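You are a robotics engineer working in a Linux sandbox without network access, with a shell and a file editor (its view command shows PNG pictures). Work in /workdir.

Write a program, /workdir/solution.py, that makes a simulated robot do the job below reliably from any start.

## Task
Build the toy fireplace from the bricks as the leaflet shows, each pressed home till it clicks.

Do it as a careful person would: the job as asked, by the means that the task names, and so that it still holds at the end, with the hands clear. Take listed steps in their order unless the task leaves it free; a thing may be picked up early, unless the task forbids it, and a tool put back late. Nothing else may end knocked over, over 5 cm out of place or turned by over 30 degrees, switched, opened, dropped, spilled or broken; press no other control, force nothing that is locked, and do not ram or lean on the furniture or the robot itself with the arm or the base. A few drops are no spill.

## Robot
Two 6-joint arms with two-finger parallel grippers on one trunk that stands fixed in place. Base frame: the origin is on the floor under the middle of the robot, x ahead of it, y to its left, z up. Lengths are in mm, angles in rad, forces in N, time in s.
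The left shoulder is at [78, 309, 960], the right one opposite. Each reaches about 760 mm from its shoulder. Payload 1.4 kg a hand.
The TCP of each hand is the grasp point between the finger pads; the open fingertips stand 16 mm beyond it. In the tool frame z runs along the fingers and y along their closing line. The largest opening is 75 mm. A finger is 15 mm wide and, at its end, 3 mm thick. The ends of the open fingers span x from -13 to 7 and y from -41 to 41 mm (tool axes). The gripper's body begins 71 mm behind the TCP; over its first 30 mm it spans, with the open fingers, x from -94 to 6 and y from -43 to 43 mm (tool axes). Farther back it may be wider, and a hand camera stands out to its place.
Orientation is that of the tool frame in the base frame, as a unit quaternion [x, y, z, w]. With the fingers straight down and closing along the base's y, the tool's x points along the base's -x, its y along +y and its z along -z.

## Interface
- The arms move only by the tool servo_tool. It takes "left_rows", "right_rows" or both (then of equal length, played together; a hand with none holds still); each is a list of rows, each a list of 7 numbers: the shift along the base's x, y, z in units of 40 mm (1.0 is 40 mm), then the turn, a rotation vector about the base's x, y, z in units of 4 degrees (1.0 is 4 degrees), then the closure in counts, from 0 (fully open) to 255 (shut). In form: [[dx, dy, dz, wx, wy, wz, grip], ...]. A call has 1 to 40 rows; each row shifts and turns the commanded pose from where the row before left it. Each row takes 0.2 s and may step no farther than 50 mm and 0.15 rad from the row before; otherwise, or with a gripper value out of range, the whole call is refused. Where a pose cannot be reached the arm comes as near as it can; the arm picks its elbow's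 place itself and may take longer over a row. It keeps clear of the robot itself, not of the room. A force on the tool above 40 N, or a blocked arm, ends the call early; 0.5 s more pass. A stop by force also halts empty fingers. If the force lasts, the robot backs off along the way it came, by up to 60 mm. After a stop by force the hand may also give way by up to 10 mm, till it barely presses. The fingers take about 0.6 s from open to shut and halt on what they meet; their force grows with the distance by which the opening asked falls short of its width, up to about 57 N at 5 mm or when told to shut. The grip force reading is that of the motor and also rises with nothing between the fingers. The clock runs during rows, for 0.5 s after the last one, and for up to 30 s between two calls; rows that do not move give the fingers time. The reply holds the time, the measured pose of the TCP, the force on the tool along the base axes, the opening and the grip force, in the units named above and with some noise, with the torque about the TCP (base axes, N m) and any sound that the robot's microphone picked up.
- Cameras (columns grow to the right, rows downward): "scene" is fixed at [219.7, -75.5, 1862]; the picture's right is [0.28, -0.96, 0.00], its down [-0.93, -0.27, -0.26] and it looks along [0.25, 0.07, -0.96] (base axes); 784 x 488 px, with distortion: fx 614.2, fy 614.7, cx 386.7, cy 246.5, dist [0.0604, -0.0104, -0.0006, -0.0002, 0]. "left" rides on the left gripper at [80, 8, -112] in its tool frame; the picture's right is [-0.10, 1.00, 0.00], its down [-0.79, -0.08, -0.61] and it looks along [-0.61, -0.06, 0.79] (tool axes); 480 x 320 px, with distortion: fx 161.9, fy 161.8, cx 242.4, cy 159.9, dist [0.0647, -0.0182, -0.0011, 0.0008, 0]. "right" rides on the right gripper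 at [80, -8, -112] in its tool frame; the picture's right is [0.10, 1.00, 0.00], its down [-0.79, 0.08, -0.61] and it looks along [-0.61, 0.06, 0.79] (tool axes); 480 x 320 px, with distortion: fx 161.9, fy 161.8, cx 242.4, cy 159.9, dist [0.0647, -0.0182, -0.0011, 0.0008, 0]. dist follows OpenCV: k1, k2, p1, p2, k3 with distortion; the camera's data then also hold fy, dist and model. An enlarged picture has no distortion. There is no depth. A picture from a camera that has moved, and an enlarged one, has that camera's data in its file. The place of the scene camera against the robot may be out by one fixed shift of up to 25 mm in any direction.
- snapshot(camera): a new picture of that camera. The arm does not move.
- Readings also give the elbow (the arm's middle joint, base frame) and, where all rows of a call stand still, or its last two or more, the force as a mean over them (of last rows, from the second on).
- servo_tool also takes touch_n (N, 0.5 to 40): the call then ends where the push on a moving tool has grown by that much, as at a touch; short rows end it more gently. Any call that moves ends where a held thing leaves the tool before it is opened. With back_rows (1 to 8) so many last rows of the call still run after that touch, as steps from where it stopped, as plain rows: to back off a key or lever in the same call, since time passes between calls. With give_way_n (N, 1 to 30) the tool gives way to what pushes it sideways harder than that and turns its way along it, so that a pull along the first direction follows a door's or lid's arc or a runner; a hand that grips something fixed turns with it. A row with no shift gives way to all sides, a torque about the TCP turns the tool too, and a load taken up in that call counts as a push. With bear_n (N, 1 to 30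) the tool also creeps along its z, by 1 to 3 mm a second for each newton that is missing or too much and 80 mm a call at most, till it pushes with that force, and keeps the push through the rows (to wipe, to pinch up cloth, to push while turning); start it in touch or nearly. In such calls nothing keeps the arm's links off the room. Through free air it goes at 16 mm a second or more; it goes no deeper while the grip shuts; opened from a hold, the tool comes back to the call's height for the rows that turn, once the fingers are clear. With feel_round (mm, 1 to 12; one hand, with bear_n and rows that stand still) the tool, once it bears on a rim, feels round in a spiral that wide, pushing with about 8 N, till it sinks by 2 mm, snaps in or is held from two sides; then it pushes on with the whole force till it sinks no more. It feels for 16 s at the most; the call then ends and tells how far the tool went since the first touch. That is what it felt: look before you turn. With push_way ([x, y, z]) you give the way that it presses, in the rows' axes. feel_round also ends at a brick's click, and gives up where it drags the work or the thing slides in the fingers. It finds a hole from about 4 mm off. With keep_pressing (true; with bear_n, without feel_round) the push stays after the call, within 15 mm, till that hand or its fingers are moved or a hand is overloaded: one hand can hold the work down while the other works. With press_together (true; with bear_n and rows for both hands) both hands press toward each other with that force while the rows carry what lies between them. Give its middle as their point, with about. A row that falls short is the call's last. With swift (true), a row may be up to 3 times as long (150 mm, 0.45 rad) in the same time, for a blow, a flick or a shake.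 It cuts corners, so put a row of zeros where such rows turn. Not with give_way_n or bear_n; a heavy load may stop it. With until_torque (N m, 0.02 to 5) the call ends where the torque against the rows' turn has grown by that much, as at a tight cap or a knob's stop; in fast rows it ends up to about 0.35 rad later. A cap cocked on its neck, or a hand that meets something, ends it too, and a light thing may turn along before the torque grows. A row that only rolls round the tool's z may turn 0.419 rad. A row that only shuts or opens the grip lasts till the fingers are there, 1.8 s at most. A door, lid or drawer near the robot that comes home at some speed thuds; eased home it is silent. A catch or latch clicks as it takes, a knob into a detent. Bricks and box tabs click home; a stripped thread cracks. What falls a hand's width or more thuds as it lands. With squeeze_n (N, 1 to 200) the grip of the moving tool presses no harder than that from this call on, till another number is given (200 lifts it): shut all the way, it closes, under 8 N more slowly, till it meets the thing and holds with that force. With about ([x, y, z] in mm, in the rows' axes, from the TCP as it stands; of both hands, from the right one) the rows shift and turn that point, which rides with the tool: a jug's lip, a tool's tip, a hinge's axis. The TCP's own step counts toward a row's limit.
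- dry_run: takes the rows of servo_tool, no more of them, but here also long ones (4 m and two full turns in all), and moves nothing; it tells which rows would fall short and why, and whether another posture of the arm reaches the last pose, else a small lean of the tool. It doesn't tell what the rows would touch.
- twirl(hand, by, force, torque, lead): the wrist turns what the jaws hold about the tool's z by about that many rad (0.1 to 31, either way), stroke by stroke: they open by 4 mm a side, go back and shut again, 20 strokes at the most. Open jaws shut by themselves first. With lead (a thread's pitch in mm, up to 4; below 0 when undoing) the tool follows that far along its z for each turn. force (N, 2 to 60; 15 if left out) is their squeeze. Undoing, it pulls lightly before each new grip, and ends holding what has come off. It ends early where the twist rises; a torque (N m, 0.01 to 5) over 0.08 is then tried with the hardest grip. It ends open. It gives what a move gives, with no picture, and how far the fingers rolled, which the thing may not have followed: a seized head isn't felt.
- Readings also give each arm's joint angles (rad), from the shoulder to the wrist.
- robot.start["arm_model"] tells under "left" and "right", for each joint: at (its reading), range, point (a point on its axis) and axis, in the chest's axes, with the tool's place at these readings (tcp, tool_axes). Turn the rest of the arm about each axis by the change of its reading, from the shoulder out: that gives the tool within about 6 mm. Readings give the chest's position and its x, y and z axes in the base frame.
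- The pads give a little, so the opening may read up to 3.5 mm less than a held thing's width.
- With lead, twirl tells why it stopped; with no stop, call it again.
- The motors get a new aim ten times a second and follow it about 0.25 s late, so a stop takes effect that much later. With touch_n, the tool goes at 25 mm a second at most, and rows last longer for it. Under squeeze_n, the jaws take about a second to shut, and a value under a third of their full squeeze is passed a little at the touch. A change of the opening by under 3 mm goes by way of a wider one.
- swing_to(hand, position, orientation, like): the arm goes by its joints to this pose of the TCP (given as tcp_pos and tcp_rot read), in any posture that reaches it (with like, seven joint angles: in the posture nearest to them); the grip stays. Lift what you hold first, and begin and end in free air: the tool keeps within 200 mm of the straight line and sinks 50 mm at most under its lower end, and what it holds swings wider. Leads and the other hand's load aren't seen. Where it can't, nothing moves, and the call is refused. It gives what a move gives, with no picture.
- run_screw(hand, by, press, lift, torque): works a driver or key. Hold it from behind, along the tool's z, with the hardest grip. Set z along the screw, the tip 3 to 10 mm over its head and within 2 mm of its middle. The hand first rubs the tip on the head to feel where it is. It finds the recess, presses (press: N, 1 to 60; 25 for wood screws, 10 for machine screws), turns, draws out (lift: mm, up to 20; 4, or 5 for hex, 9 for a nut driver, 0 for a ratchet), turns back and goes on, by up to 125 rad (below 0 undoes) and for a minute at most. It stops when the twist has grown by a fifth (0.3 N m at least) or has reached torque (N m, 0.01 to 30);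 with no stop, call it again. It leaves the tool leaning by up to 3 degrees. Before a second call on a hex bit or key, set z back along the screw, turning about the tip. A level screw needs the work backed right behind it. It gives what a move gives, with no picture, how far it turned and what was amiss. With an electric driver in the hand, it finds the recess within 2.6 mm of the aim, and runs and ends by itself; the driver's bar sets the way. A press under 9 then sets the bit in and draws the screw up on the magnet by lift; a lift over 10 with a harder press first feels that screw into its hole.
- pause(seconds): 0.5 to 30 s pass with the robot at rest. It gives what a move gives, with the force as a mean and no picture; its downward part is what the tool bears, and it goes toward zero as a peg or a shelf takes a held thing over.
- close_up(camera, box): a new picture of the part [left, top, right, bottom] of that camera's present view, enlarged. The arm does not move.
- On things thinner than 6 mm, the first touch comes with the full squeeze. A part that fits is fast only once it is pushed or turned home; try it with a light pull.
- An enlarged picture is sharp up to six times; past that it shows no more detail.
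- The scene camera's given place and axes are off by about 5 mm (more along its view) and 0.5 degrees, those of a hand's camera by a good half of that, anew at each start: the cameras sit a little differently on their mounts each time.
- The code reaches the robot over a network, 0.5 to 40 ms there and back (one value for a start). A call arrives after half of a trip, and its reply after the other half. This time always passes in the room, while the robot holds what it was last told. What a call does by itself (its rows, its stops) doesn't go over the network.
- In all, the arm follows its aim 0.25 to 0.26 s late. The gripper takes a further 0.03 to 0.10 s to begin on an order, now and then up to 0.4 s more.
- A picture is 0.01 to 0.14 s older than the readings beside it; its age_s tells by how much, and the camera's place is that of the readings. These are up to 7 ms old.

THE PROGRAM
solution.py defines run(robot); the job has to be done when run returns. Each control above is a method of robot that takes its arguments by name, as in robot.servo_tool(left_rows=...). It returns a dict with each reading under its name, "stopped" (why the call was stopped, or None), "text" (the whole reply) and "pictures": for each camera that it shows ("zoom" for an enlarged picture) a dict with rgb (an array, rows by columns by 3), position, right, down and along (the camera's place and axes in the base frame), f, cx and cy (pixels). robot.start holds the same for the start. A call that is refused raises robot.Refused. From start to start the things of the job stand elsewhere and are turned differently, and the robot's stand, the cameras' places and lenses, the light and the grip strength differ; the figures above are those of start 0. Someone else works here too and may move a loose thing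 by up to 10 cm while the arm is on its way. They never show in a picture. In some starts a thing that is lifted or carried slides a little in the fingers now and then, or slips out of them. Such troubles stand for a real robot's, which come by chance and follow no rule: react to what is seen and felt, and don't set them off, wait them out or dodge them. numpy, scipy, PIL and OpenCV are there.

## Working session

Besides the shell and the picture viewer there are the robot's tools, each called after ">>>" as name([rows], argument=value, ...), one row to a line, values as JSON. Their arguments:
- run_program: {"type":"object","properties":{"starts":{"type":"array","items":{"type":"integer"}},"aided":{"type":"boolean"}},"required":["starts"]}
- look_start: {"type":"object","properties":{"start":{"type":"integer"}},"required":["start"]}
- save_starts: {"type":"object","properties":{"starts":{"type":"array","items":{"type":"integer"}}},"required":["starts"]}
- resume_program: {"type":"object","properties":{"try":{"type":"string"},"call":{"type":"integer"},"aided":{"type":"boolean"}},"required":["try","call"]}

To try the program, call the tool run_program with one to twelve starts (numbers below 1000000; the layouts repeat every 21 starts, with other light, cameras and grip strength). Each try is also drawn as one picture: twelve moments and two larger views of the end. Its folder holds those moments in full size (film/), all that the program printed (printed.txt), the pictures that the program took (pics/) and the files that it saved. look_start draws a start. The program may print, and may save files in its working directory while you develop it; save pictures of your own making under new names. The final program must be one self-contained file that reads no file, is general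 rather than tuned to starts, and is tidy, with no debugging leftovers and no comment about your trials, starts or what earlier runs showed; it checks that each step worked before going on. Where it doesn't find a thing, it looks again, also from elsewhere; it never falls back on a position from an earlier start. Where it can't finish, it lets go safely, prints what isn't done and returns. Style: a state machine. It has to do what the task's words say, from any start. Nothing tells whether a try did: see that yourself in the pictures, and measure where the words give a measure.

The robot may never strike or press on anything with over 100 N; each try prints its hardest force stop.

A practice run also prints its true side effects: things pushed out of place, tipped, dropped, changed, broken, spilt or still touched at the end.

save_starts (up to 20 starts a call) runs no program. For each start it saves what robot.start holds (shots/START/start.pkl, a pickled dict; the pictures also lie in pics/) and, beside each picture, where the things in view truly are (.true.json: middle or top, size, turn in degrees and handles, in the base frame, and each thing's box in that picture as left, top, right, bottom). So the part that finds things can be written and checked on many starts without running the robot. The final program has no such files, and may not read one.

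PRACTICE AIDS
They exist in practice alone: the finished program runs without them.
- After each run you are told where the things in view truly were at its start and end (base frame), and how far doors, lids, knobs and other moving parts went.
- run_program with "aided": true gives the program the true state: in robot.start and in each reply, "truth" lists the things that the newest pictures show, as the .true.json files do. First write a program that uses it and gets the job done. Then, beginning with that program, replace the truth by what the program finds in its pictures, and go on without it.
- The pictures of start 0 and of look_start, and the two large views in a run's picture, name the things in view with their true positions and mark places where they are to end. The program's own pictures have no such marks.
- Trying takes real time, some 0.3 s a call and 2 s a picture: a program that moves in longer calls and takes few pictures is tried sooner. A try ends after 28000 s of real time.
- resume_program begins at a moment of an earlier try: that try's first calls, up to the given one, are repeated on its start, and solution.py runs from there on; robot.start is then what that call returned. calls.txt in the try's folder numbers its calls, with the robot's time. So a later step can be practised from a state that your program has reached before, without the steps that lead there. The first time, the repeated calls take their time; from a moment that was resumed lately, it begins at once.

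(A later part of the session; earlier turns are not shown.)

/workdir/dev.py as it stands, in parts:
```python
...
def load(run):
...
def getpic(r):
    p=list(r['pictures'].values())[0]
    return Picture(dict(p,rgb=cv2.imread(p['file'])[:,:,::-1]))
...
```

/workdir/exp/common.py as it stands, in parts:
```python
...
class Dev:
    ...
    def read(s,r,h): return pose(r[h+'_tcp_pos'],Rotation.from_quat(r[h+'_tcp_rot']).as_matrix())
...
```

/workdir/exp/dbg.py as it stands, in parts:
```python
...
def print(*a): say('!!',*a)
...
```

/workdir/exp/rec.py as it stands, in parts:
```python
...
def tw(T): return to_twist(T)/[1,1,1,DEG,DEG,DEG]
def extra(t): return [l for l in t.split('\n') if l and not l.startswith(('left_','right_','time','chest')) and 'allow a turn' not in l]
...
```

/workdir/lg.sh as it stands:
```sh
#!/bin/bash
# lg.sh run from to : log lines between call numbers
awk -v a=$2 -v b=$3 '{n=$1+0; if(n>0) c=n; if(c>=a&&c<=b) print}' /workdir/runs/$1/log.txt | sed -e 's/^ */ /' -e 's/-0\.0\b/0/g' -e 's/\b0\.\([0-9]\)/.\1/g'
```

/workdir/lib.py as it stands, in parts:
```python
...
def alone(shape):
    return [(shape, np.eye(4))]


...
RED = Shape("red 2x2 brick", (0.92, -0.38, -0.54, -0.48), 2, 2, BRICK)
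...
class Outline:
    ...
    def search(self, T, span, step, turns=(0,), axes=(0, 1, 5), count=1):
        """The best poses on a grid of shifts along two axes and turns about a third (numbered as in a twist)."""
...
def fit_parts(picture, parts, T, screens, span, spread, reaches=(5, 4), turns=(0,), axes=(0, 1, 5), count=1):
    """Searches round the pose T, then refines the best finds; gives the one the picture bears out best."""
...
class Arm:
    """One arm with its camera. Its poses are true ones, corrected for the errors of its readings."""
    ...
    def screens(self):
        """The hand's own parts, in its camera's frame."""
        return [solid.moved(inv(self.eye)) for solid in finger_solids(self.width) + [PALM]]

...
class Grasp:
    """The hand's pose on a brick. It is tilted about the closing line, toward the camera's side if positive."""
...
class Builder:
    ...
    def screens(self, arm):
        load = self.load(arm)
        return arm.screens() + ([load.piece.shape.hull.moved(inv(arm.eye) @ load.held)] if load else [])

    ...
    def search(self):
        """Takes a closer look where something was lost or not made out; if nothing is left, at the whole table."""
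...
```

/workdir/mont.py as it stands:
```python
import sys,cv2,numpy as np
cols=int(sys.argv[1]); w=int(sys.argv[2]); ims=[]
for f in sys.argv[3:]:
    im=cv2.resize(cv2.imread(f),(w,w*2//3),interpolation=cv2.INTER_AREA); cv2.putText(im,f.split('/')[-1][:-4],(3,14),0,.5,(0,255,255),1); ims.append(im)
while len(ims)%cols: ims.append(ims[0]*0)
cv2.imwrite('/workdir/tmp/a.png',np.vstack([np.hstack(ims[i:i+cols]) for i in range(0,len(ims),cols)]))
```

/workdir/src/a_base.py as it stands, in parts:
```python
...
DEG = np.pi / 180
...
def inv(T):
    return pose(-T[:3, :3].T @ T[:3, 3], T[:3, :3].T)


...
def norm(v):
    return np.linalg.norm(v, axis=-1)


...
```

>>> run_program(starts=[15,13,0,9,7,19], aided=true)

```text
start 15: the program ran to its end; ended at 1126 s after 734 calls; force stops 0; side effects: none; picture: runs/017_start15/film.png
truly, at the start (base frame, mm): green base plate middle [592.0, -96.0, 745.0], turned -174.0 degrees; black one-by-four brick middle [367.0, -181.0, 752.0], turned 100.0 degrees; black one-by-four brick middle [533.0, -300.0, 752.0], turned -56.0 degrees; orange two-by-two sloped brick middle [390.0, -536.0, 752.0], turned -106.0 degrees; beige two-by-three building plate middle [416.0, 65.0, 745.0], turned -59.0 degrees; beige two-by-three building plate middle [554.0, -379.0, 745.0], turned 18.0 degrees; red two-by-two brick middle [493.0, 23.0, 752.0], turned -21.0 degrees; red two-by-two brick middle [466.0, 274.0, 752.0], turned -119.0 degrees; red two-by-two brick middle [589.0, 267.0, 752.0], turned -72.0 degrees; red two-by-two brick middle [574.0, -206.0, 752.0], turned -113.0 degrees; white two-by-six arch brick middle [409.0, -277.0, 752.0], turned 143.0 degrees; white one-by-two brick middle [543.0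, -532.0, 752.0], turned 19.0 degrees; white one-by-two brick middle [481.0, 333.0, 752.0], turned 145.0 degrees; brown two-by-four building plate middle [615.0, 339.0, 745.0], turned 116.0 degrees; brown two-by-four building plate middle [639.0, 108.0, 745.0], turned -141.0 degrees; grey two-by-two sloped brick middle [650.0, -281.0, 752.0], turned -159.0 degrees
truly, at the end (base frame, mm): green base plate middle [447.0, -81.0, 745.0], turned -174.0 degrees; black one-by-four brick middle [452.0, -120.0, 777.0], turned -173.0 degrees; black one-by-four brick middle [452.0, -121.0, 758.0], turned 6.0 degrees; orange two-by-two sloped brick middle [449.0, -97.0, 758.0], turned 96.0 degrees; beige two-by-three building plate middle [469.0, -62.0, 752.0], turned 6.0 degrees; beige two-by-three building plate middle [422.0, -68.0, 752.0], turned -174.0 degrees; red two-by-two brick middle [402.0, -102.0, 758.0], turned -84.0 degrees; red two-by-two brick middle [497.0, -91.0, 777.0], turned -84.0 degrees; red two-by-two brick middle [401.0, -102.0, 777.0], turned 6.0 degrees; red two-by-two brick middle [497.0, -91.0, 758.0], turned 6.0 degrees; white two-by-six arch brick middle [449.0, -97.0, 797.0], turned -174.0 degrees; white one-by-two brick middle [505.0, -90.0, 797.0], turned 96.0 degrees; white one-by-two brick middle [394.0, -103.0, 797.0], turned -84.0 degrees; brown two-by-four building plate middle [417.0, -100.0, 809.0], turned -174.0 degrees; brown two-by-four building plate middle [481.0, -93.0, 809.0], turned 6.0 degrees; grey two-by-two sloped brick middle [465.0, -95.0, 822.0], turned 6.0 degrees
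built 19 latched 19 finished True calls 734 real 1638

start 13: the program ran to its end; ended at 709 s after 461 calls; force stops 0; side effects: toy fireplace is still touched; picture: runs/017_start13/film.png
truly, at the start (base frame, mm): green base plate middle [486.0, -8.0, 745.0], turned 125.0 degrees; black one-by-four brick middle [411.0, 336.0, 752.0], turned -4.0 degrees; black one-by-four brick middle [524.0, -385.0, 752.0], turned 5.0 degrees; orange two-by-two sloped brick middle [363.0, -54.0, 752.0], turned -141.0 degrees; beige two-by-three building plate middle [678.0, -13.0, 745.0], turned 92.0 degrees; beige two-by-three building plate middle [485.0, -327.0, 745.0], turned -92.0 degrees; red two-by-two brick middle [675.0, 310.0, 752.0], turned -172.0 degrees; red two-by-two brick middle [646.0, 99.0, 752.0], turned -164.0 degrees; red two-by-two brick middle [432.0, 157.0, 752.0], turned 100.0 degrees; red two-by-two brick middle [616.0, -86.0, 752.0], turned -162.0 degrees; white two-by-six arch brick middle [502.0, -189.0, 752.0], turned -87.0 degrees; white one-by-two brick middle [600.0, -318.0, 752.0], turned 98.0 degrees; white one-by-two brick middle [557.0, 121.0, 752.0], turned -179.0 degrees; brown two-by-four building plate middle [550.0, 346.0, 745.0], turned 107.0 degrees; brown two-by-four building plate middle [565.0, 210.0, 745.0], turned -46.0 degrees; grey two-by-two sloped brick middle [693.0, -275.0, 752.0], turned -86.0 degrees
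truly, at the end (base frame, mm): green base plate middle [453.0, -4.0, 745.0], turned 126.0 degrees; black one-by-four brick middle [421.0, -28.0, 758.0], turned -54.0 degrees; black one-by-four brick middle [421.0, -28.0, 777.0], turned 126.0 degrees; orange two-by-two sloped brick middle [440.0, -14.0, 758.0], turned 36.0 degrees; beige two-by-three building plate middle [480.0, -14.0, 752.0], turned 126.0 degrees; beige two-by-three building plate middle [452.0, 25.0, 752.0], turned -54.0 degrees; red two-by-two brick middle [468.0, -52.0, 777.0], turned 126.0 degrees; red two-by-two brick middle [644.0, 101.0, 818.0], turned -164.0 degrees; red two-by-two brick middle [468.0, -52.0, 758.0], turned -144.0 degrees; red two-by-two brick middle [412.0, 25.0, 758.0], turned -144.0 degrees; white two-by-six arch brick middle [502.0, -189.0, 752.0], turned -87.0 degrees; white one-by-two brick middle [600.0, -318.0, 752.0], turned 98.0 degrees; white one-by-two brick middle [557.0, 121.0, 752.0], turned -179.0 degrees; brown two-by-four building plate middle [550.0, 346.0, 745.0], turned 107.0 degrees; brown two-by-four building plate middle [565.0, 210.0, 745.0], turned -46.0 degrees; grey two-by-two sloped brick middle [693.0, -275.0, 752.0], turned -86.0 degrees
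built 8 latched 8 finished False calls 461 real 1017

start 0: the program ran to its end; ended at 609 s after 431 calls; force stops 0; side effects: toy fireplace is still touched; picture: runs/017_start0/film.png
truly, at the start (base frame, mm): green base plate middle [513.0, -189.0, 745.0], turned 11.0 degrees; black one-by-four brick middle [440.0, 114.0, 752.0], turned 2.0 degrees; black one-by-four brick middle [504.0, -386.0, 752.0], turned 1.0 degrees; orange two-by-two sloped brick middle [650.0, -438.0, 752.0], turned -59.0 degrees; beige two-by-three building plate middle [674.0, -12.0, 745.0], turned 171.0 degrees; beige two-by-three building plate middle [436.0, -562.0, 745.0], turned 89.0 degrees; red two-by-two brick middle [426.0, 19.0, 752.0], turned 54.0 degrees; red two-by-two brick middle [413.0, 202.0, 752.0], turned -71.0 degrees; red two-by-two brick middle [575.0, -72.0, 752.0], turned -59.0 degrees; red two-by-two brick middle [544.0, -483.0, 752.0], turned 84.0 degrees; white two-by-six arch brick middle [624.0, -349.0, 752.0], turned -61.0 degrees; white one-by-two brick middle [376.0, -468.0, 752.0], turned -131.0 degrees; white one-by-two brick middle [545.0, 119.0, 752.0], turned 24.0 degrees; brown two-by-four building plate middle [535.0, 255.0, 745.0], turned -16.0 degrees; brown two-by-four building plate middle [618.0, 272.0, 745.0], turned 74.0 degrees; grey two-by-two sloped brick middle [480.0, -432.0, 752.0], turned -125.0 degrees
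truly, at the end (base frame, mm): green base plate middle [520.0, -186.0, 745.0], turned 8.0 degrees; black one-by-four brick middle [526.0, -225.0, 777.0], turned 8.0 degrees; black one-by-four brick middle [526.0, -225.0, 758.0], turned 8.0 degrees; orange two-by-two sloped brick middle [523.0, -202.0, 758.0], turned 98.0 degrees; beige two-by-three building plate middle [494.0, -173.0, 752.0], turned -172.0 degrees; beige two-by-three building plate middle [542.0, -167.0, 752.0], turned 8.0 degrees; red two-by-two brick middle [475.0, -208.0, 758.0], turned 8.0 degrees; red two-by-two brick middle [413.0, 202.0, 752.0], turned -71.0 degrees; red two-by-two brick middle [575.0, -71.0, 816.0], turned -59.0 degrees; red two-by-two brick middle [570.0, -195.0, 758.0], turned 98.0 degrees; white two-by-six arch brick middle [624.0, -349.0, 752.0], turned -61.0 degrees; white one-by-two brick middle [376.0, -468.0, 752.0], turned -131.0 degrees; white one-by-two brick middle [545.0, 119.0, 752.0], turned 24.0 degrees; brown two-by-four building plate middle [535.0, 255.0, 745.0], turned -16.0 degrees; brown two-by-four building plate middle [618.0, 272.0, 745.0], turned 74.0 degrees; grey two-by-two sloped brick middle [480.0, -432.0, 752.0], turned -125.0 degrees
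built 7 latched 7 finished False calls 431 real 930

start 9: the program ran to its end; ended at 866 s after 616 calls; force stops 0; side effects: none; picture: runs/017_start9/film.png
truly, at the start (base frame, mm): green base plate middle [548.0, -183.0, 745.0], turned -108.0 degrees; black one-by-four brick middle [440.0, 319.0, 752.0], turned -100.0 degrees; black one-by-four brick middle [628.0, -434.0, 752.0], turned -87.0 degrees; orange two-by-two sloped brick middle [565.0, -526.0, 752.0], turned 4.0 degrees; beige two-by-three building plate middle [405.0, 181.0, 745.0], turned -153.0 degrees; beige two-by-three building plate middle [484.0, -49.0, 745.0], turned -171.0 degrees; red two-by-two brick middle [626.0, -52.0, 752.0], turned 4.0 degrees; red two-by-two brick middle [604.0, 219.0, 752.0], turned -132.0 degrees; red two-by-two brick middle [424.0, 97.0, 752.0], turned 111.0 degrees; red two-by-two brick middle [493.0, -487.0, 752.0], turned -115.0 degrees; white two-by-six arch brick middle [472.0, -348.0, 752.0], turned 54.0 degrees; white one-by-two brick middle [650.0, -124.0, 752.0], turned -50.0 degrees; white one-by-two brick middle [573.0, -29.0, 752.0], turned -140.0 degrees; brown two-by-four building plate middle [498.0, 31.0, 745.0], turned -55.0 degrees; brown two-by-four building plate middle [684.0, 94.0, 745.0], turned -143.0 degrees; grey two-by-two sloped brick middle [583.0, -334.0, 752.0], turned 83.0 degrees
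truly, at the end (base frame, mm): green base plate middle [512.0, -196.0, 745.0], turned -109.0 degrees; black one-by-four brick middle [550.0, -209.0, 758.0], turned -109.0 degrees; black one-by-four brick middle [550.0, -209.0, 777.0], turned 71.0 degrees; orange two-by-two sloped brick middle [527.0, -201.0, 758.0], turned 161.0 degrees; beige two-by-three building plate middle [505.0, -168.0, 752.0], turned -109.0 degrees; beige two-by-three building plate middle [489.0, -213.0, 752.0], turned 71.0 degrees; red two-by-two brick middle [512.0, -246.0, 777.0], turned -19.0 degrees; red two-by-two brick middle [543.0, -155.0, 777.0], turned -109.0 degrees; red two-by-two brick middle [543.0, -155.0, 758.0], turned 71.0 degrees; red two-by-two brick middle [512.0, -246.0, 758.0], turned 71.0 degrees; white two-by-six arch brick middle [527.0, -201.0, 797.0], turned 71.0 degrees; white one-by-two brick middle [587.0, -124.0, 752.0], turned -50.0 degrees; white one-by-two brick middle [509.0, -254.0, 797.0], turned 161.0 degrees; brown two-by-four building plate middle [498.0, 31.0, 745.0], turned -55.0 degrees; brown two-by-four building plate middle [684.0, 94.0, 745.0], turned -143.0 degrees; grey two-by-two sloped brick middle [583.0, -334.0, 752.0], turned 83.0 degrees
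built 11 latched 11 finished False calls 616 real 1269

start 7: the program ran to its end; ended at 1233 s after 831 calls; force stops 0; side effects: none; picture: runs/017_start7/film.png
truly, at the start (base frame, mm): green base plate middle [549.0, 90.0, 745.0], turned -93.0 degrees; black one-by-four brick middle [383.0, 31.0, 752.0], turned 164.0 degrees; black one-by-four brick middle [551.0, -290.0, 752.0], turned 30.0 degrees; orange two-by-two sloped brick middle [481.0, -250.0, 752.0], turned 97.0 degrees; beige two-by-three building plate middle [471.0, 269.0, 745.0], turned 63.0 degrees; beige two-by-three building plate middle [337.0, -331.0, 745.0], turned -134.0 degrees; red two-by-two brick middle [600.0, 376.0, 752.0], turned -94.0 degrees; red two-by-two brick middle [311.0, -2.0, 752.0], turned 109.0 degrees; red two-by-two brick middle [388.0, 290.0, 752.0], turned -92.0 degrees; red two-by-two brick middle [403.0, -165.0, 752.0], turned 92.0 degrees; white two-by-six arch brick middle [331.0, -219.0, 752.0], turned -104.0 degrees; white one-by-two brick middle [399.0, -80.0, 752.0], turned -165.0 degrees; white one-by-two brick middle [395.0, 413.0, 752.0], turned -9.0 degrees; brown two-by-four building plate middle [510.0, 443.0, 745.0], turned -4.0 degrees; brown two-by-four building plate middle [391.0, 158.0, 745.0], turned 52.0 degrees; grey two-by-two sloped brick middle [428.0, -441.0, 752.0], turned -167.0 degrees
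truly, at the end (base frame, mm): green base plate middle [512.0, 122.0, 745.0], turned -113.0 degrees; black one-by-four brick middle [548.0, 106.0, 758.0], turned -113.0 degrees; black one-by-four brick middle [548.0, 106.0, 777.0], turned -113.0 degrees; orange two-by-two sloped brick middle [526.0, 116.0, 758.0], turned 157.0 degrees; beige two-by-three building plate middle [506.0, 150.0, 752.0], turned 67.0 degrees; beige two-by-three building plate middle [488.0, 106.0, 752.0], turned 67.0 degrees; red two-by-two brick middle [507.0, 72.0, 758.0], turned -113.0 degrees; red two-by-two brick middle [545.0, 160.0, 758.0], turned -23.0 degrees; red two-by-two brick middle [545.0, 160.0, 777.0], turned -23.0 degrees; red two-by-two brick middle [508.0, 72.0, 777.0], turned -23.0 degrees; white two-by-six arch brick middle [527.0, 116.0, 797.0], turned 67.0 degrees; white one-by-two brick middle [549.0, 167.0, 797.0], turned -23.0 degrees; white one-by-two brick middle [504.0, 64.0, 797.0], turned -23.0 degrees; brown two-by-four building plate middle [514.0, 86.0, 809.0], turned 67.0 degrees; brown two-by-four building plate middle [539.0, 145.0, 809.0], turned -113.0 degrees; grey two-by-two sloped brick middle [533.0, 130.0, 822.0], turned 67.0 degrees
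built 19 latched 19 finished True calls 831 real 1793

start 19: the program ran to its end; ended at 726 s after 549 calls; force stops 0; side effects: none; picture: runs/017_start19/film.png
truly, at the start (base frame, mm): green base plate middle [472.0, 76.0, 745.0], turned 42.0 degrees; black one-by-four brick middle [671.0, 154.0, 752.0], turned -140.0 degrees; black one-by-four brick middle [500.0, -82.0, 752.0], turned -77.0 degrees; orange two-by-two sloped brick middle [401.0, -151.0, 752.0], turned 77.0 degrees; beige two-by-three building plate middle [750.0, 368.0, 745.0], turned 138.0 degrees; beige two-by-three building plate middle [568.0, -417.0, 745.0], turned -16.0 degrees; red two-by-two brick middle [506.0, 476.0, 752.0], turned 72.0 degrees; red two-by-two brick middle [633.0, 265.0, 752.0], turned 53.0 degrees; red two-by-two brick middle [639.0, 70.0, 752.0], turned -8.0 degrees; red two-by-two brick middle [561.0, -337.0, 752.0], turned 75.0 degrees; white two-by-six arch brick middle [581.0, -158.0, 752.0], turned -53.0 degrees; white one-by-two brick middle [427.0, -470.0, 752.0], turned -166.0 degrees; white one-by-two brick middle [549.0, 266.0, 752.0], turned -30.0 degrees; brown two-by-four building plate middle [534.0, 338.0, 745.0], turned -3.0 degrees; brown two-by-four building plate middle [464.0, 237.0, 745.0], turned -169.0 degrees; grey two-by-two sloped brick middle [411.0, -256.0, 752.0], turned -172.0 degrees
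truly, at the end (base frame, mm): green base plate middle [498.0, 75.0, 745.0], turned 41.0 degrees; black one-by-four brick middle [524.0, 44.0, 777.0], turned -139.0 degrees; black one-by-four brick middle [524.0, 44.0, 758.0], turned -140.0 degrees; orange two-by-two sloped brick middle [508.0, 62.0, 758.0], turned 131.0 degrees; beige two-by-three building plate middle [469.0, 71.0, 752.0], turned 40.0 degrees; beige two-by-three building plate middle [505.0, 102.0, 752.0], turned 41.0 degrees; red two-by-two brick middle [544.0, 94.0, 758.0], turned 41.0 degrees; red two-by-two brick middle [544.0, 94.0, 777.0], turned 41.0 degrees; red two-by-two brick middle [639.0, 70.0, 752.0], turned -8.0 degrees; red two-by-two brick middle [471.0, 31.0, 758.0], turned 130.0 degrees; white two-by-six arch brick middle [581.0, -158.0, 752.0], turned -53.0 degrees; white one-by-two brick middle [549.0, 266.0, 752.0], turned -30.0 degrees; brown two-by-four building plate middle [534.0, 338.0, 745.0], turned -3.0 degrees; brown two-by-four building plate middle [464.0, 237.0, 745.0], turned -169.0 degrees; grey two-by-two sloped brick middle [411.0, -256.0, 752.0], turned -172.0 degrees; grey two-by-two sloped brick middle [612.0, -4.0, 752.0], turned 41.0 degrees
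built 8 latched 8 finished False calls 549 real 1037
```

```bash
cd /workdir && ./st.py 017 | cut -c1-600 | awk '{k=$0; sub(/^ *[0-9]+ /,"",k); if(k!=p) print; else printf "+"; p=k}'
```

```text
017_start0 bla:npnP bla~: bla:nnpnpnP ora~:K ora~: ora:nnnnOpRO| bei:nn|P bei~:K bei~: bei:n|P red:! red:nP red:P red:!!!!!!!!!!
      329 !! PICK: the red 2x2 brick is not where it was
      403 !! CARRY: the red 2x2 brick does not sit right in the fingers
++      412 !! SET_DOWN: the red 2x2 brick does not sit right in the fingers
++++++017_start13 gre~:D bla:nP bla:nP ora:nP bei:|P bei~:K bei~:K bei~: bei:n|P red~: red:! red:nPO| red~: red:OpR red~: red:nP red~:!!!!!!!!!!
      297 !! PICK: the red 2x2 brick is not where it was
      433 !! SET_DOWN: the red 2x2 brick does not sit right in the fingers
+++++++++017_start15 gre~: gre~:D bla:P bla:nP ora:nnOpR bei:n|P bei:n|nP red:nnP red:P red~: red:nP red:nP whi:nP whi:nnP whi:P bro~:K bro~: bro:P bro~:K bro:nP gre~: gre:nP gre~: gre:nOpR yel~: yel:nP gre:P yel:nP
      733 !! The fireplace is built.
017_start19 bla:nnnnpnP bla~:K bla~:K bla:npnP| ora:nnnpR bei~: bei:|P bei~:K bei~: bei:n|P red:PO| red:nnnP red:nnP red~:! red~:! red~:! red~:! red~:! red~:! red~:! red~:! red~:! red~:!
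      418 !! PICK: the red 2x2 brick is not where it was
+++++++++017_start7 gre~:D bla:P bla~: bla:nnnnpnnP|| ora~: ora:nnP bei:n|P bei~: bei:nnnn|nP red:nP red:nnnnpnpnpP red:nnP gre~:D! red~: red:nnP whi:P whi~: whi:nP whi:nP bro:nP bro:nP gre~: gre:pR gre~:K gre~: gre:nnnP yel:nP yel:nP gre~: gre:nP
      451 !! DRAG: the left arm fell short
      830 !! The fireplace is built.
017_start9 gre~:D bla~: bla:nP bla~:K bla:nnP ora~: ora:nnnP bei:|P bei~: bei:|nP red:nP red:nnP red~: red:nnnP red:nnP whi~: whi:nP whi:nP whi~:K whi~:K whi:! whi:! whi:! whi:! whi:!
      513 !! PICK: the white 1x2 brick is not where it was
++++
```

```bash
cd /workdir && ./lg.sh 017_start0 392 404 | cut -c1-150;  ./lg.sh 017_start13 424 434 | cut -c1-150; ./lg.sh 017_start19 414 432 | cut -c1-150; ./lg.sh 017_start9 496 545 | cut -c1-150; ./py mont.py 3 500 runs/017_start0/0403_hand.jpg runs/017_start0/0329_sight.jpg runs/017_start13/0433_hand.jpg runs/017_start13/0297_sight.jpg runs/017_start19/0418_sight.jpg runs/017_start9/0513_sight.jpg
```

```text
 392 SEAT -> CHECK
 393 gauge [.81 .89 .89] [-.00 -.07 .14] [-.1 0 -.3] F -2 [523.2 -178.6 740.2] -171.6
 393 CHECK -> CHOOSE
 393 CHOOSE -> PICK
 ===== 7 red 2x2 brick right spin 0 tilt 30 [.0 .0 11.0] [579 -63 31] GOAL
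 395 sight [.90] [-.4 -1.2 29.0 0 .3 -.1] z -1.2
 397 sight [.87] [.4 -.1 17.5 .0 .2 0] z -1.0
 399 sight [.82] [-.1 .1 .2 .0 .3 -.1] z -.7
 401 PICK -> CARRY
 403 hand [.38] [.1 -.1 -.2 0 -.3 .1] w 30.7
 403 CARRY -> None
 !! CARRY: the red 2x2 brick does not sit right in the fingers
 404 RECOVER -> CARRY
 425 sight [.82] [-.6 .2 16.6 .0 -.1 .1] z .3
 427 sight [.82] [.8 -.7 1.8 .1 -.1 .2] z .4
 429 sight [.83] [.8 -.5 -.7 .1 -.1 -.1] z .5
 431 PICK -> SET_DOWN
 433 hand [.40] [-.8 .5 .7 -.1 .1 .1] w 30.6
 433 SET_DOWN -> None
 !! SET_DOWN: the red 2x2 brick does not sit right in the fingers
 434 RECOVER -> SET_DOWN
 415 sight [.68] [-.3 .1 10.5 -.2 0 .1] z -1.9
 415 sight  [-.3 .1 10.5 -.2 0 .1] z -1.9
 418 sight [.43] [-.2 -.5 -.5 .1 0 0] z -1.9
 418 sight  [-.2 -.5 -.5 .1 0 0] z -1.9
 418 PICK -> None
 !! PICK: the red 2x2 brick is not where it was
 420 RECOVER -> CHOOSE
 420 CHOOSE -> SEARCH
 424 id [650 68] ('red 2x2 brick', '[640.0 71.0 738.3 82.4]')
 424 SEARCH -> CHOOSE
 loose 11 missing [] doubts ['[862 77]', '[545 -306]', '[479 -281]', '[542 237]']
 424 CHOOSE -> PICK
 ===== 8 red 2x2 brick left spin 0 tilt 40 [.0 .0 12.0] [640 71 -8] [400 160 60]
 426 sight [.82] [-.2 3.0 33.5 -.1 .1 -.3] z -1.9
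 429 sight [.65] [-3.0 .2 14.2 .2 -.1 -.7] z -1.9
 429 sight  [-3.0 .2 14.2 .2 -.1 -.7] z -1.9
 431 sight [.67] [2.9 -.9 17.0 .1 -.3 .4] z -2.1
 496 sight [.85] [-5.0 -4.0 19.9 -.3 -.2 .6] z -1.7
 498 sight [.81] [-1.0 -.3 4.9 .0 .1 .3] z -1.1
 501 sight [.85] [-2.6 -6.5 28.5 0 -.2 -.3] z -.4
 501 RAKE -> CHOOSE
 501 CHOOSE -> RAKE
 ===== 11 white 1x2 brick right spin 0 tilt 0 [1.5 3.7 23.4] [602 -145 -52] [560 -127 -52]
 503 sight [.84] [-.6 3.1 23.4 .2 .1 .1] z -1.3
 505 sight [.78] [-.1 -2.0 5.0 -.3 .2 -.1] z -1.5
 508 sight [.86] [-7.7 -6.8 29.0 -.5 -.2 .1] z -.2
 508 RAKE -> CHOOSE
 508 CHOOSE -> PICK
 ===== 11 white 1x2 brick right spin 90 tilt 20 [.0 3.5 15.2] [571 -132 -52] GOAL
 510 sight [.75] [-.8 -.2 34.0 .1 -.4 .5] z -1.1
 513 sight [.53] [-.2 0 13.5 -.2 -.1 .0] z -1.1
 513 sight  [-.2 0 13.5 -.2 -.1 .0] z -1.1
 513 PICK -> None
 !! PICK: the white 1x2 brick is not where it was
 515 RECOVER -> CHOOSE
 515 CHOOSE -> SEARCH
 519 id [579 -130] ('white 1x2 brick', '[572.7 -132.3 739.4 127.8]')
 519 SEARCH -> CHOOSE
 loose 8 missing [] doubts ['[854 -17]', '[470 63]', '[494 -518]', '[684 -51]', '[490 -323]', '[458 325]']
 519 CHOOSE -> PICK
 ===== 11 white 1x2 brick right spin 90 tilt 20 [.0 3.5 15.2] [573 -132 -52] GOAL
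 521 sight [.70] [.7 -3.0 29.7 -.2 .6 -.4] z -.2
 524 sight [.51] [-.2 0 13.2 .0 .3 -.2] z -.2
 524 sight  [-.2 0 13.2 .0 .3 -.2] z -.2
 524 PICK -> None
 !! PICK: the white 1x2 brick is not where it was
 526 RECOVER -> CHOOSE
 526 CHOOSE -> SEARCH
 530 id [583 -129] ('white 1x2 brick', '[571.8 -133.1 740.0 -52.2]')
 530 SEARCH -> CHOOSE
 loose 8 missing [] doubts ['[854 -17]', '[470 63]', '[494 -518]', '[684 -51]', '[490 -323]', '[458 325]']
 530 CHOOSE -> PICK
 ===== 11 white 1x2 brick right spin 90 tilt 20 [.0 3.5 15.2] [572 -133 -52] GOAL
 532 sight [.72] [.8 -2.0 35.6 .3 -.5 -.3] z -1.4
 535 sight [.51] [.3 .5 13.3 -.1 -.2 -.2] z -1.4
 535 sight  [.3 .5 13.3 -.1 -.2 -.2] z -1.4
 535 PICK -> None
 !! PICK: the white 1x2 brick is not where it was
 537 RECOVER -> CHOOSE
 537 CHOOSE -> SEARCH
 541 id [579 -134] ('white 1x2 brick', '[571.9 -132.2 739.7 127.9]')
 542 id [685 -50]
 542 SEARCH -> CHOOSE
 loose 8 missing [] doubts ['[854 -17]', '[470 63]', '[494 -518]', '[684 -51]', '[490 -323]', '[458 325]']
 542 CHOOSE -> PICK
 ===== 11 white 1x2 brick right spin 90 tilt 20 [.0 3.5 15.2] [572 -132 -52] GOAL
 544 sight [.72] [-.4 -2.0 33.3 .1 -.2 -.2] z -1.2
```

View /workdir/tmp/a.png

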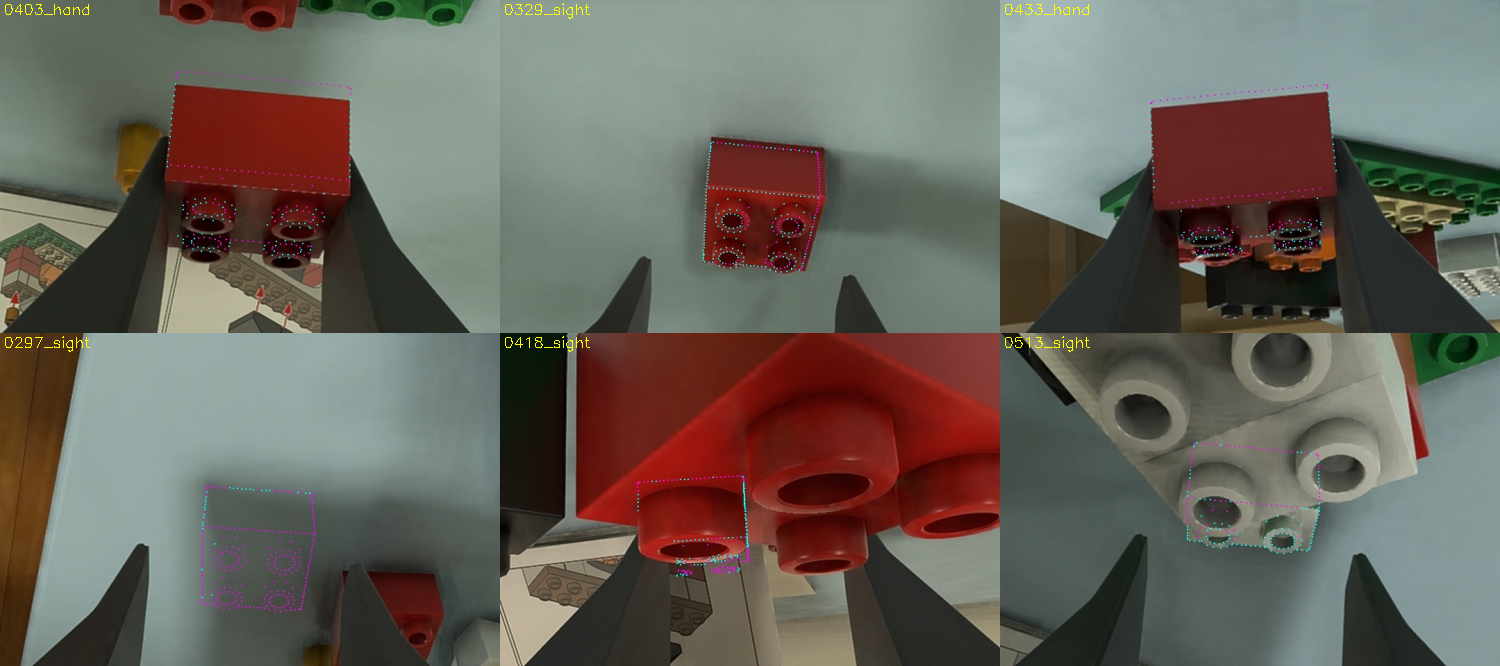

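```bash
cd /workdir
cat > tmp/a5.py <<'EOF'
from dev import *
for run,n,side,spin,tilt in (('017_start0',403,'right',0,30),('017_start13',433,'left',0,40)):
    st,L=load(run); S,I=pickle.load(open(f'/workdir/runs/{run}/snap.pkl','rb'))
    a=Arm(types.SimpleNamespace(start=st),side,[]); a.errors,a.eye=S[-1][1]['arms'][side][:2]; a.width=30.7
    print([ (L[i][0],L[i][2].get(side+'_width'),L[i][2].get(side+'_gripper_force'),extra(L[i][2]['text']) if L[i][0]!='close_up' else '') for i in range(n-4,n)])
    print([l for l in open(f'/workdir/runs/{run}/log.txt') if l.startswith('=====')][-1])
    for k in (n,n+3,n+6,n+27):
      p=getpic(L[k-1][2])
      g=Grasp(spin,tilt,(0 if side=='right' else -6,0,7.5),31.6); held=inv(g.tool); t=time.time()
      f=fit_parts(p,alone(RED),inv(a.eye)@held,a.screens(),12,(4,4,4,.1,.1,.03),turns=np.arange(-5,6)*5*DEG,axes=(0,2,4),count=4)
      print(f.quality,'in tool',(a.eye@f.T-held)[:3,3],tw(a.eye@f.T@inv(held))[3:],time.time()-t)
EOF
./py tmp/a5.py; seg(){ awk -v k=$2 '/^=====/{p=($2==k && /GOAL/)} p' runs/$1/log.txt | grep '=====\|gauge\|nudge\|push\|rock\|play\|SEAT ->' | sed -e 's/^ */ /' -e 's/-0\.0\b/0/g' -e 's/\b0\.\([0-9]\)/.\1/g' -e 's/ H .*//' -e 's/gauge \[[^]]*\]//' -e 's/nudge \[[^]]*\]/nudge/'; }; declare -f seg > seg.sh; seg 017_start7 1; seg 017_start7 6
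```

```text
[('servo_tool', 30.7, 57.3, []), ('servo_tool', 30.7, 56.7, []), ('servo_tool', 30.7, 56.9, []), ('close_up', None, None, '')]
===== 7 red 2x2 brick right spin 0 tilt 30 [0.0 0.0 11.0] [579 -63 31] GOAL

0.8450269739944811 in tool [-1.51  0.17 -2.36] [-0.28  0.35 -0.28] 0.595573902130127
0.8297338548160772 in tool [-1.55  0.17 -2.36] [-0.26  0.22 -0.25] 0.5088891983032227
0.826280066624397 in tool [-1.54  0.15 -2.36] [-0.22  0.26 -0.21] 0.4599010944366455
0.8447918862009178 in tool [-1.44  0.1  -2.38] [-0.12  0.44 -0.24] 0.4630918502807617
[('servo_tool', 30.6, 55.3, []), ('servo_tool', 30.6, 55.2, []), ('servo_tool', 30.6, 54.9, []), ('close_up', None, None, '')]
===== 8 red 2x2 brick left spin 0 tilt 40 [0.0 0.0 12.0] [648 97 16] [480 160 -105]

0.8778940771878228 in tool [ 2.83 -0.12 -6.88] [0.2  0.09 0.01] 0.4301450252532959
0.8688316827616294 in tool [ 2.89 -0.05 -6.95] [ 0.05 -0.   -0.12] 0.3932359218597412
0.8679072075059436 in tool [ 2.86 -0.09 -6.92] [ 0.14 -0.04 -0.08] 0.44411277770996094
0.8622074882995707 in tool [ 2.91 -0.02 -6.95] [-0.03  0.04 -0.16] 0.4762916564941406
 ===== 1 black 1x4 brick left spin 0 tilt 0 [.0 .0 7.5] [460 -20 -150] GOAL
 154  [-.52 -.69 10.89] [.2 .1 0] F 0 [489.8 124.7 740.9] -107.4
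 156  [-.49 -.52 7.90] [.3 .2 .0] F -0 [489.9 124.6 740.9] -107.4
 158  [-.54 -.87 3.80] [.0 .1 .1] F 6 [489.9 125.7 740.5] -107.3
 159 nudge .36
 160  [-.55 1.30 4.03] [.0 -.2 .0] F 6 [490.2 125.5 740.4] -107.4
 161 nudge .43
 162  [-.54 1.05 4.04] [-.2 -.2 -.1] F 6 [488.4 125.9 740.2] -107.3
 163 nudge .50
 164  [-.47 .72 4.12] [-.6 -.3 -.6] F 6 [485.7 126.3 740.1] -107.0
 165 nudge .57
 166  [-.47 .67 4.16] [-.9 -.5 -.4] F 5 [482.9 126.3 740.2] -106.9
 167 push 1 []
 168  [-.57 .88 3.92] [.2 -.1 .1] F 9 [482.1 126.6 739.3] -106.9
 169 nudge .64
 170  [-.41 -1.20 4.13] [-.8 -.3 -.2] F 5 [480.8 126.2 739.9] -106.9
 171 nudge .71
 172  [-.48 .04 2.53] [2.4 -.2 .1] F 4 [487.6 123.2 740.6] -106.7
 173 push 2 ['click']
 176 SEAT -> CHECK
 177  [-2.02 .29 -2.67] [.4 1.5 .1] F -1 [490.6 121.9 741.5] -106.6
 179  [-1.42 .35 -1.89] [.6 1.2 -.2] F 0 [490.1 120.4 741.1] -106.8
 181  [-2.20 .26 -3.32] [.1 1.3 -.2] F 1 [490.4 120.4 740.8] -106.8
 183  [-2.33 .28 -3.87] [0 .9 -.1] F 3 [490.2 120.9 740.8] -106.8
 186  [-2.05 .21 -3.47] [-.2 1.0 -.2] F 8 [489.7 121.5 739.7] -106.8
 189  [-2.10 .30 -3.28] [.0 1.5 -.1] F -1 [490.6 122.1 741.3] -106.7
 191  [-.01 .46 -.47] [.5 -.1 .1] F -0 [489.1 121.1 741.1] -106.8
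 193  [-.02 .49 -.45] [.6 -.1 .1] F 0 [489.0 121.1 740.7] -106.7
 195  [-.01 .51 -.45] [.6 -.1 .1] F 1 [489.2 121.9 740.7] -106.7
 197  [.00 .54 -.47] [.6 -.1 .1] F 4 [488.5 121.9 739.9] -106.7
 200  [-.00 .49 -.51] [.5 -.1 .1] F -2 [489.5 121.2 741.1] -106.7
 ===== 6 red 2x2 brick left spin 0 tilt 20 [-6.0 .0 9.9] [596 378 -4] GOAL
 377  [2.93 3.08 12.19] [-.2 .0 .1] F 1 [506.6 112.2 741.1] -106.1
 379  [1.99 -.08 5.41] [.2 .1 -.2] F -0 [507.0 112.8 741.3] -106.0
 381  [1.90 -.21 5.72] [.2 .1 -.1] F -2 [507.1 113.4 741.9] -106.0
 383  [1.36 -.05 6.31] [.2 .1 -.1] F -1 [507.2 113.4 741.9] -106.0
 385  [.53 -1.48 6.34] [-.4 .1 .0] F 6 [506.1 112.4 740.5] -106.1
 386 nudge .36
 387  [.63 -1.43 6.32] [-.5 .1 -.4] F 6 [506.2 113.2 740.0] -106.0
 388 nudge .43
 389  [.54 -1.40 6.38] [-.3 -.1 -.4] F 6 [506.1 113.2 740.1] -106.0
 390 nudge .50
 391  [.48 -1.35 6.33] [-.4 .2 -.3] F 8 [506.3 113.1 739.8] -106.0
 392 nudge .57
 393  [.45 -1.26 6.29] [-.7 -.1 -.3] F 8 [506.3 113.1 739.8] -106.0
 394 push 6 []
 395  [.42 -1.22 6.36] [-.3 -.1 -.2] F 13 [506.0 113.2 738.9] -106.1
 396 nudge .64
 397  [.44 -1.15 6.35] [-.4 .1 -.5] F 7 [506.1 112.9 739.9] -106.1
 398 push 6 []
 399  [.40 -1.15 6.27] [-.7 -.1 -.3] F 14 [506.2 113.6 738.5] -106.0
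 400 nudge .71
 401  [.42 -1.07 6.35] [-.5 .1 -.5] F 9 [506.7 113.3 739.5] -106.0
 402 push 6 []
 403  [.36 -1.06 6.40] [-.2 -.2 -.2] F 14 [506.0 113.0 738.7] -106.1
 406  [.51 -.24 5.75] [-.3 -.1 -.1] F 0 [507.2 112.4 741.0] -106.2
 408  [.10 .09 2.99] [-.6 .1 .2] F 4 [504.7 112.0 740.6] -106.8
 409 push 7 ['click']
 412 SEAT -> CHECK
 413  [.03 -.26 .41] [.2 .2 .0] F -2 [506.2 112.4 741.5] -106.7
```

```bash
cd /workdir; for r in 7 9 13 15; do awk '/^=====/{p=($3=="green")} p' runs/017_start$r/log.txt | grep '=====\|sight\|play\|model' | grep -v 'model.*XX' | sed -e 's/^ */ /' -e 's/-0\.0\b/0/g' -e 's/\b0\.\([0-9]\)/.\1/g' | awk '/model/{m=$0;next} /=====/{if(m)print m} {print} END{print m}' | cut -c1-220; done
```

```text
 ===== 0 green base plate left spin 270 tilt 20 [0 -12.5 9.4] [541 89 87] [481 129 72]
 86 sight  [-1.4 1.6 33.4 .1 -.1 -.3] z 0
 88 sight  [-.2 .7 6.1 .1 -.1 -.2] z -.2
 90 sight  [-.5 -.3 .7 -.3 .1 0] z .2
 96 model [.91] [489.2 126.1 741.4] 72.7
 ===== 8 green base plate left spin 0 tilt 10 [60.5 -32.0 8.2] [512 111 -108] [492 131 -108]
 443 sight  [-.9 .6 32.4 .3 .1 -.1] z .3
 445 sight  [-.7 .7 6.9 .3 .1 -.1] z .3
 447 sight  [-.1 .7 1.2 .1 .3 -.2] z .3
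 play 451 left ["left hand out of reach, approached as far as the arm can: row 1 (row 1: the arm can't take that pose from this posture; short by .0 mm and .07 rad)"]
 447 model [.82] [510.8 110.5 740.9] -108.2
 ===== 0 green base plate right spin 90 tilt 10 [.0 -3.5 8.2] [530 -191 -109] [490 -211 -109]
 79 sight  [-.2 1.2 34.0 .1 0 .2] z -.9
 81 sight  [.4 .2 6.9 .1 0 .1] z -.8
 83 sight  [.5 -.1 .9 .1 0 .1] z -1.1
 89 model [.93] [492.1 -212.2 740.0] -109.0
 ===== 0 green base plate left spin 90 tilt 0 [32.0 -8.0 7.0] [486 -12 125] [446 -12 125]
 84 sight  [0 .8 31.9 .5 -.2 .2] z .5
 86 sight  [.8 .9 7.5 .3 0 -.2] z .7
 88 sight  [-.8 .4 .5 .3 0 -.2] z .5
 94 model [.88] [448.8 -11.6 740.8] 123.8
 ===== 0 green base plate right spin 180 tilt 20 [19.5 .0 9.4] [585 -82 -172] [425 -62 -172]
 98 sight  [-.2 1.4 33.0 -.3 0 -.1] z .2
 100 sight  [-.2 -.6 7.7 -.3 .1 .1] z .0
 102 sight  [1.1 -.3 1.0 -.3 0 .1] z .0
 104 sight  [1.0 -.3 .9 .2 0 .1] z .0
 110 model [.93] [437.7 -60.7 738.4] -173.1
```

```bash
cd /workdir && cat > sl.py <<'EOF'
import sys,glob,re,numpy as np
np.set_printoptions(precision=1,suppress=True,linewidth=150)
D=[]
for pre in sys.argv[1:]:
  for d in sorted(glob.glob('/workdir/runs/%s*'%pre)):
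    s=None;h=None
    for l in open(d+'/log.txt'):
        m=re.findall(r'\[([^\]]*)\]',l)
        if l.startswith('====='): name=' '.join(l.split()[2:4]); tilt=int(re.search(r'tilt (\S+)',l).group(1)); h=None
        elif ' sight [' in l: s=np.array(m[1].split(),float)
        elif ' hand [' in l:
            h=np.array(m[1].split(),float)
            if s is not None:
                D.append((tilt,h+s))
                if np.linalg.norm((h+s)[[0,1,2]])>2.3 or np.abs((h+s)[3:5]).max()>2: print(d[-11:],l.split()[0],name,tilt,h+s)
            s=None
        elif ' H [' in l and h is not None and len(m[-1].split())==6:
            g=np.array(m[-1].split(),float)
            if 2<np.linalg.norm((g-h)[:3])<15 or np.abs(g-h)[3:5].max()>2.5: print('   later',d[-11:],l.split()[0],name,g-h)
            h=g
for t in sorted(set(t for t,_ in D)):
    a=np.array([v[:3] for k,v in D if k==t]); print(t,len(a),a.mean(0),a.std(0))
EOF
./py sl.py 016 017; ./py - <<'EOF'
from dev import *
st,L=load('017_start7')
for n in range(446,454):
    name,k,r=L[n-1]
    if name=='servo_tool': print(n,len(k['left_rows']),np.array(k['left_rows'][0]),r['left_joint angles'],r['left_width'])
print(st['arm_model']['left']['range'])
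st,L=load('017_start0')
for n in range(396,403):
    name,k,r=L[n-1]
    if name=='servo_tool': print(n,r['right_tcp_pos'],r['right_joint angles'],r['right_contact_force'])
    else: print(n,getpic(r).read[:3,3])
EOF
```

```text
016_start12 1056 yellow round 40 [-2.   0.3  0.   2.4 -0.1  0.1]
016_start16 591 white arch 0 [ 0.5 -1.6  2.2 -0.6  0.9  0. ]
/016_start9 315 orange sloped 20 [ 0.8 -0.1  2.2  0.   0.6  0. ]
/016_start9 360 orange sloped 20 [-2.1  0.1 -2.3 -0.8  0.  -0.1]
/017_start0 97 black 1x4 10 [ 0.2  0.   2.4 -0.1 -0.7  0.9]
/017_start0 347 red 2x2 20 [-1.8  0.2 -2.1 -0.1  0.   0.1]
017_start13 132 black 1x4 10 [-1.7 -0.9  1.7 -0.7  0.2 -0.1]
017_start15 305 red 2x2 -10 [-0.3 -1.1  2.7 -0.3 -0.5 -0.3]
/017_start7 226 orange sloped 20 [-0.2 -0.5  2.8 -0.1 -0.4  0.2]
/017_start9 153 black 1x4 -10 [-0.5 -1.5  3.2 -0.4  0.2  0.1]
-20 3 [0.3 0.1 0.3] [0.5 0.4 0.8]
-10 10 [ 0.  -0.2  0.8] [0.5 0.8 1.2]
0 87 [ 0.  -0.2  0.3] [0.4 0.6 0.7]
10 24 [-0.2  0.1  0.7] [0.6 0.6 0.9]
20 28 [-0.4  0.1  0.6] [0.8 0.5 1.1]
30 12 [-0.3 -0.2  0.3] [0.5 0.7 0.5]
40 9 [ 0.1 -0.2  0.6] [1.  0.5 0.8]
446 4 [ -0.01   0.    -0.08   0.01  -0.01  -0.01 159.12] [0.576, 0.96, 0.0, 1.26, 0.846, 1.438, -1.325] 27.4
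448 2 [ -0.06   0.02  -0.08   0.06   0.13  -0.02 159.12] [0.576, 0.958, 0.0, 1.265, 0.841, 1.438, -1.325] 27.4
449 3 [  0.     0.     0.     0.     0.     0.   180.88] [0.574, 0.96, 0.0, 1.262, 0.845, 1.438, -1.325] 24.6
450 35 [  0.     0.     0.     0.     0.     0.   180.88] [0.56, 0.866, 0.0, 1.442, 0.719, 1.431, -1.347] 24.6
451 3 [  0.    0.    0.    0.    0.    0.  156.4] [0.564, 0.864, 0.0, 1.44, 0.71, 1.433, -1.347] 29.1
452 3 [  0.    0.    0.    0.    0.    0.  156.4] [0.564, 0.864, 0.0, 1.44, 0.71, 1.433, -1.347] 29.1
453 6 [  0.     0.     0.15  -0.    -0.    -0.   156.4 ] [0.562, 0.759, 0.0, 1.527, 0.733, 1.433, -1.349] 29.1
[[-2.58309, 3.01942], [-1.53589, 2.05949], [0.0, 0.0], [0.03491, 3.05433], [-1.53589, 1.53589], [0.03491, 3.10669], [-2.05949, 2.05949]]
396 [571.2, -71.4, 778.3] [0.419, 1.028, 0.0, 1.131, 0.482, 1.539, -0.103] [-0.6, -0.9, 1.4]
397 [ 467.4 -138.4  838.7]
398 [570.9, -71.7, 761.2] [0.419, 1.058, 0.0, 1.145, 0.44, 1.539, -0.103] [-3.9, -2.1, 0.9]
399 [ 467.4 -138.4  821.9]
400 [571.2, -70.9, 760.8] [0.419, 1.056, 0.0, 1.154, 0.428, 1.536, -0.103] [0.5, -0.6, 0.3]
401 [570.8, -70.4, 790.1] [0.419, 1.002, 0.0, 1.136, 0.496, 1.536, -0.103] [3.1, 0.6, -0.8]
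402 [563.3, -189.6, 823.8] [0.23, 0.771, 0.0, 1.419, 0.449, 1.634, 0.077] [4.1, 1.2, -0.5]
```

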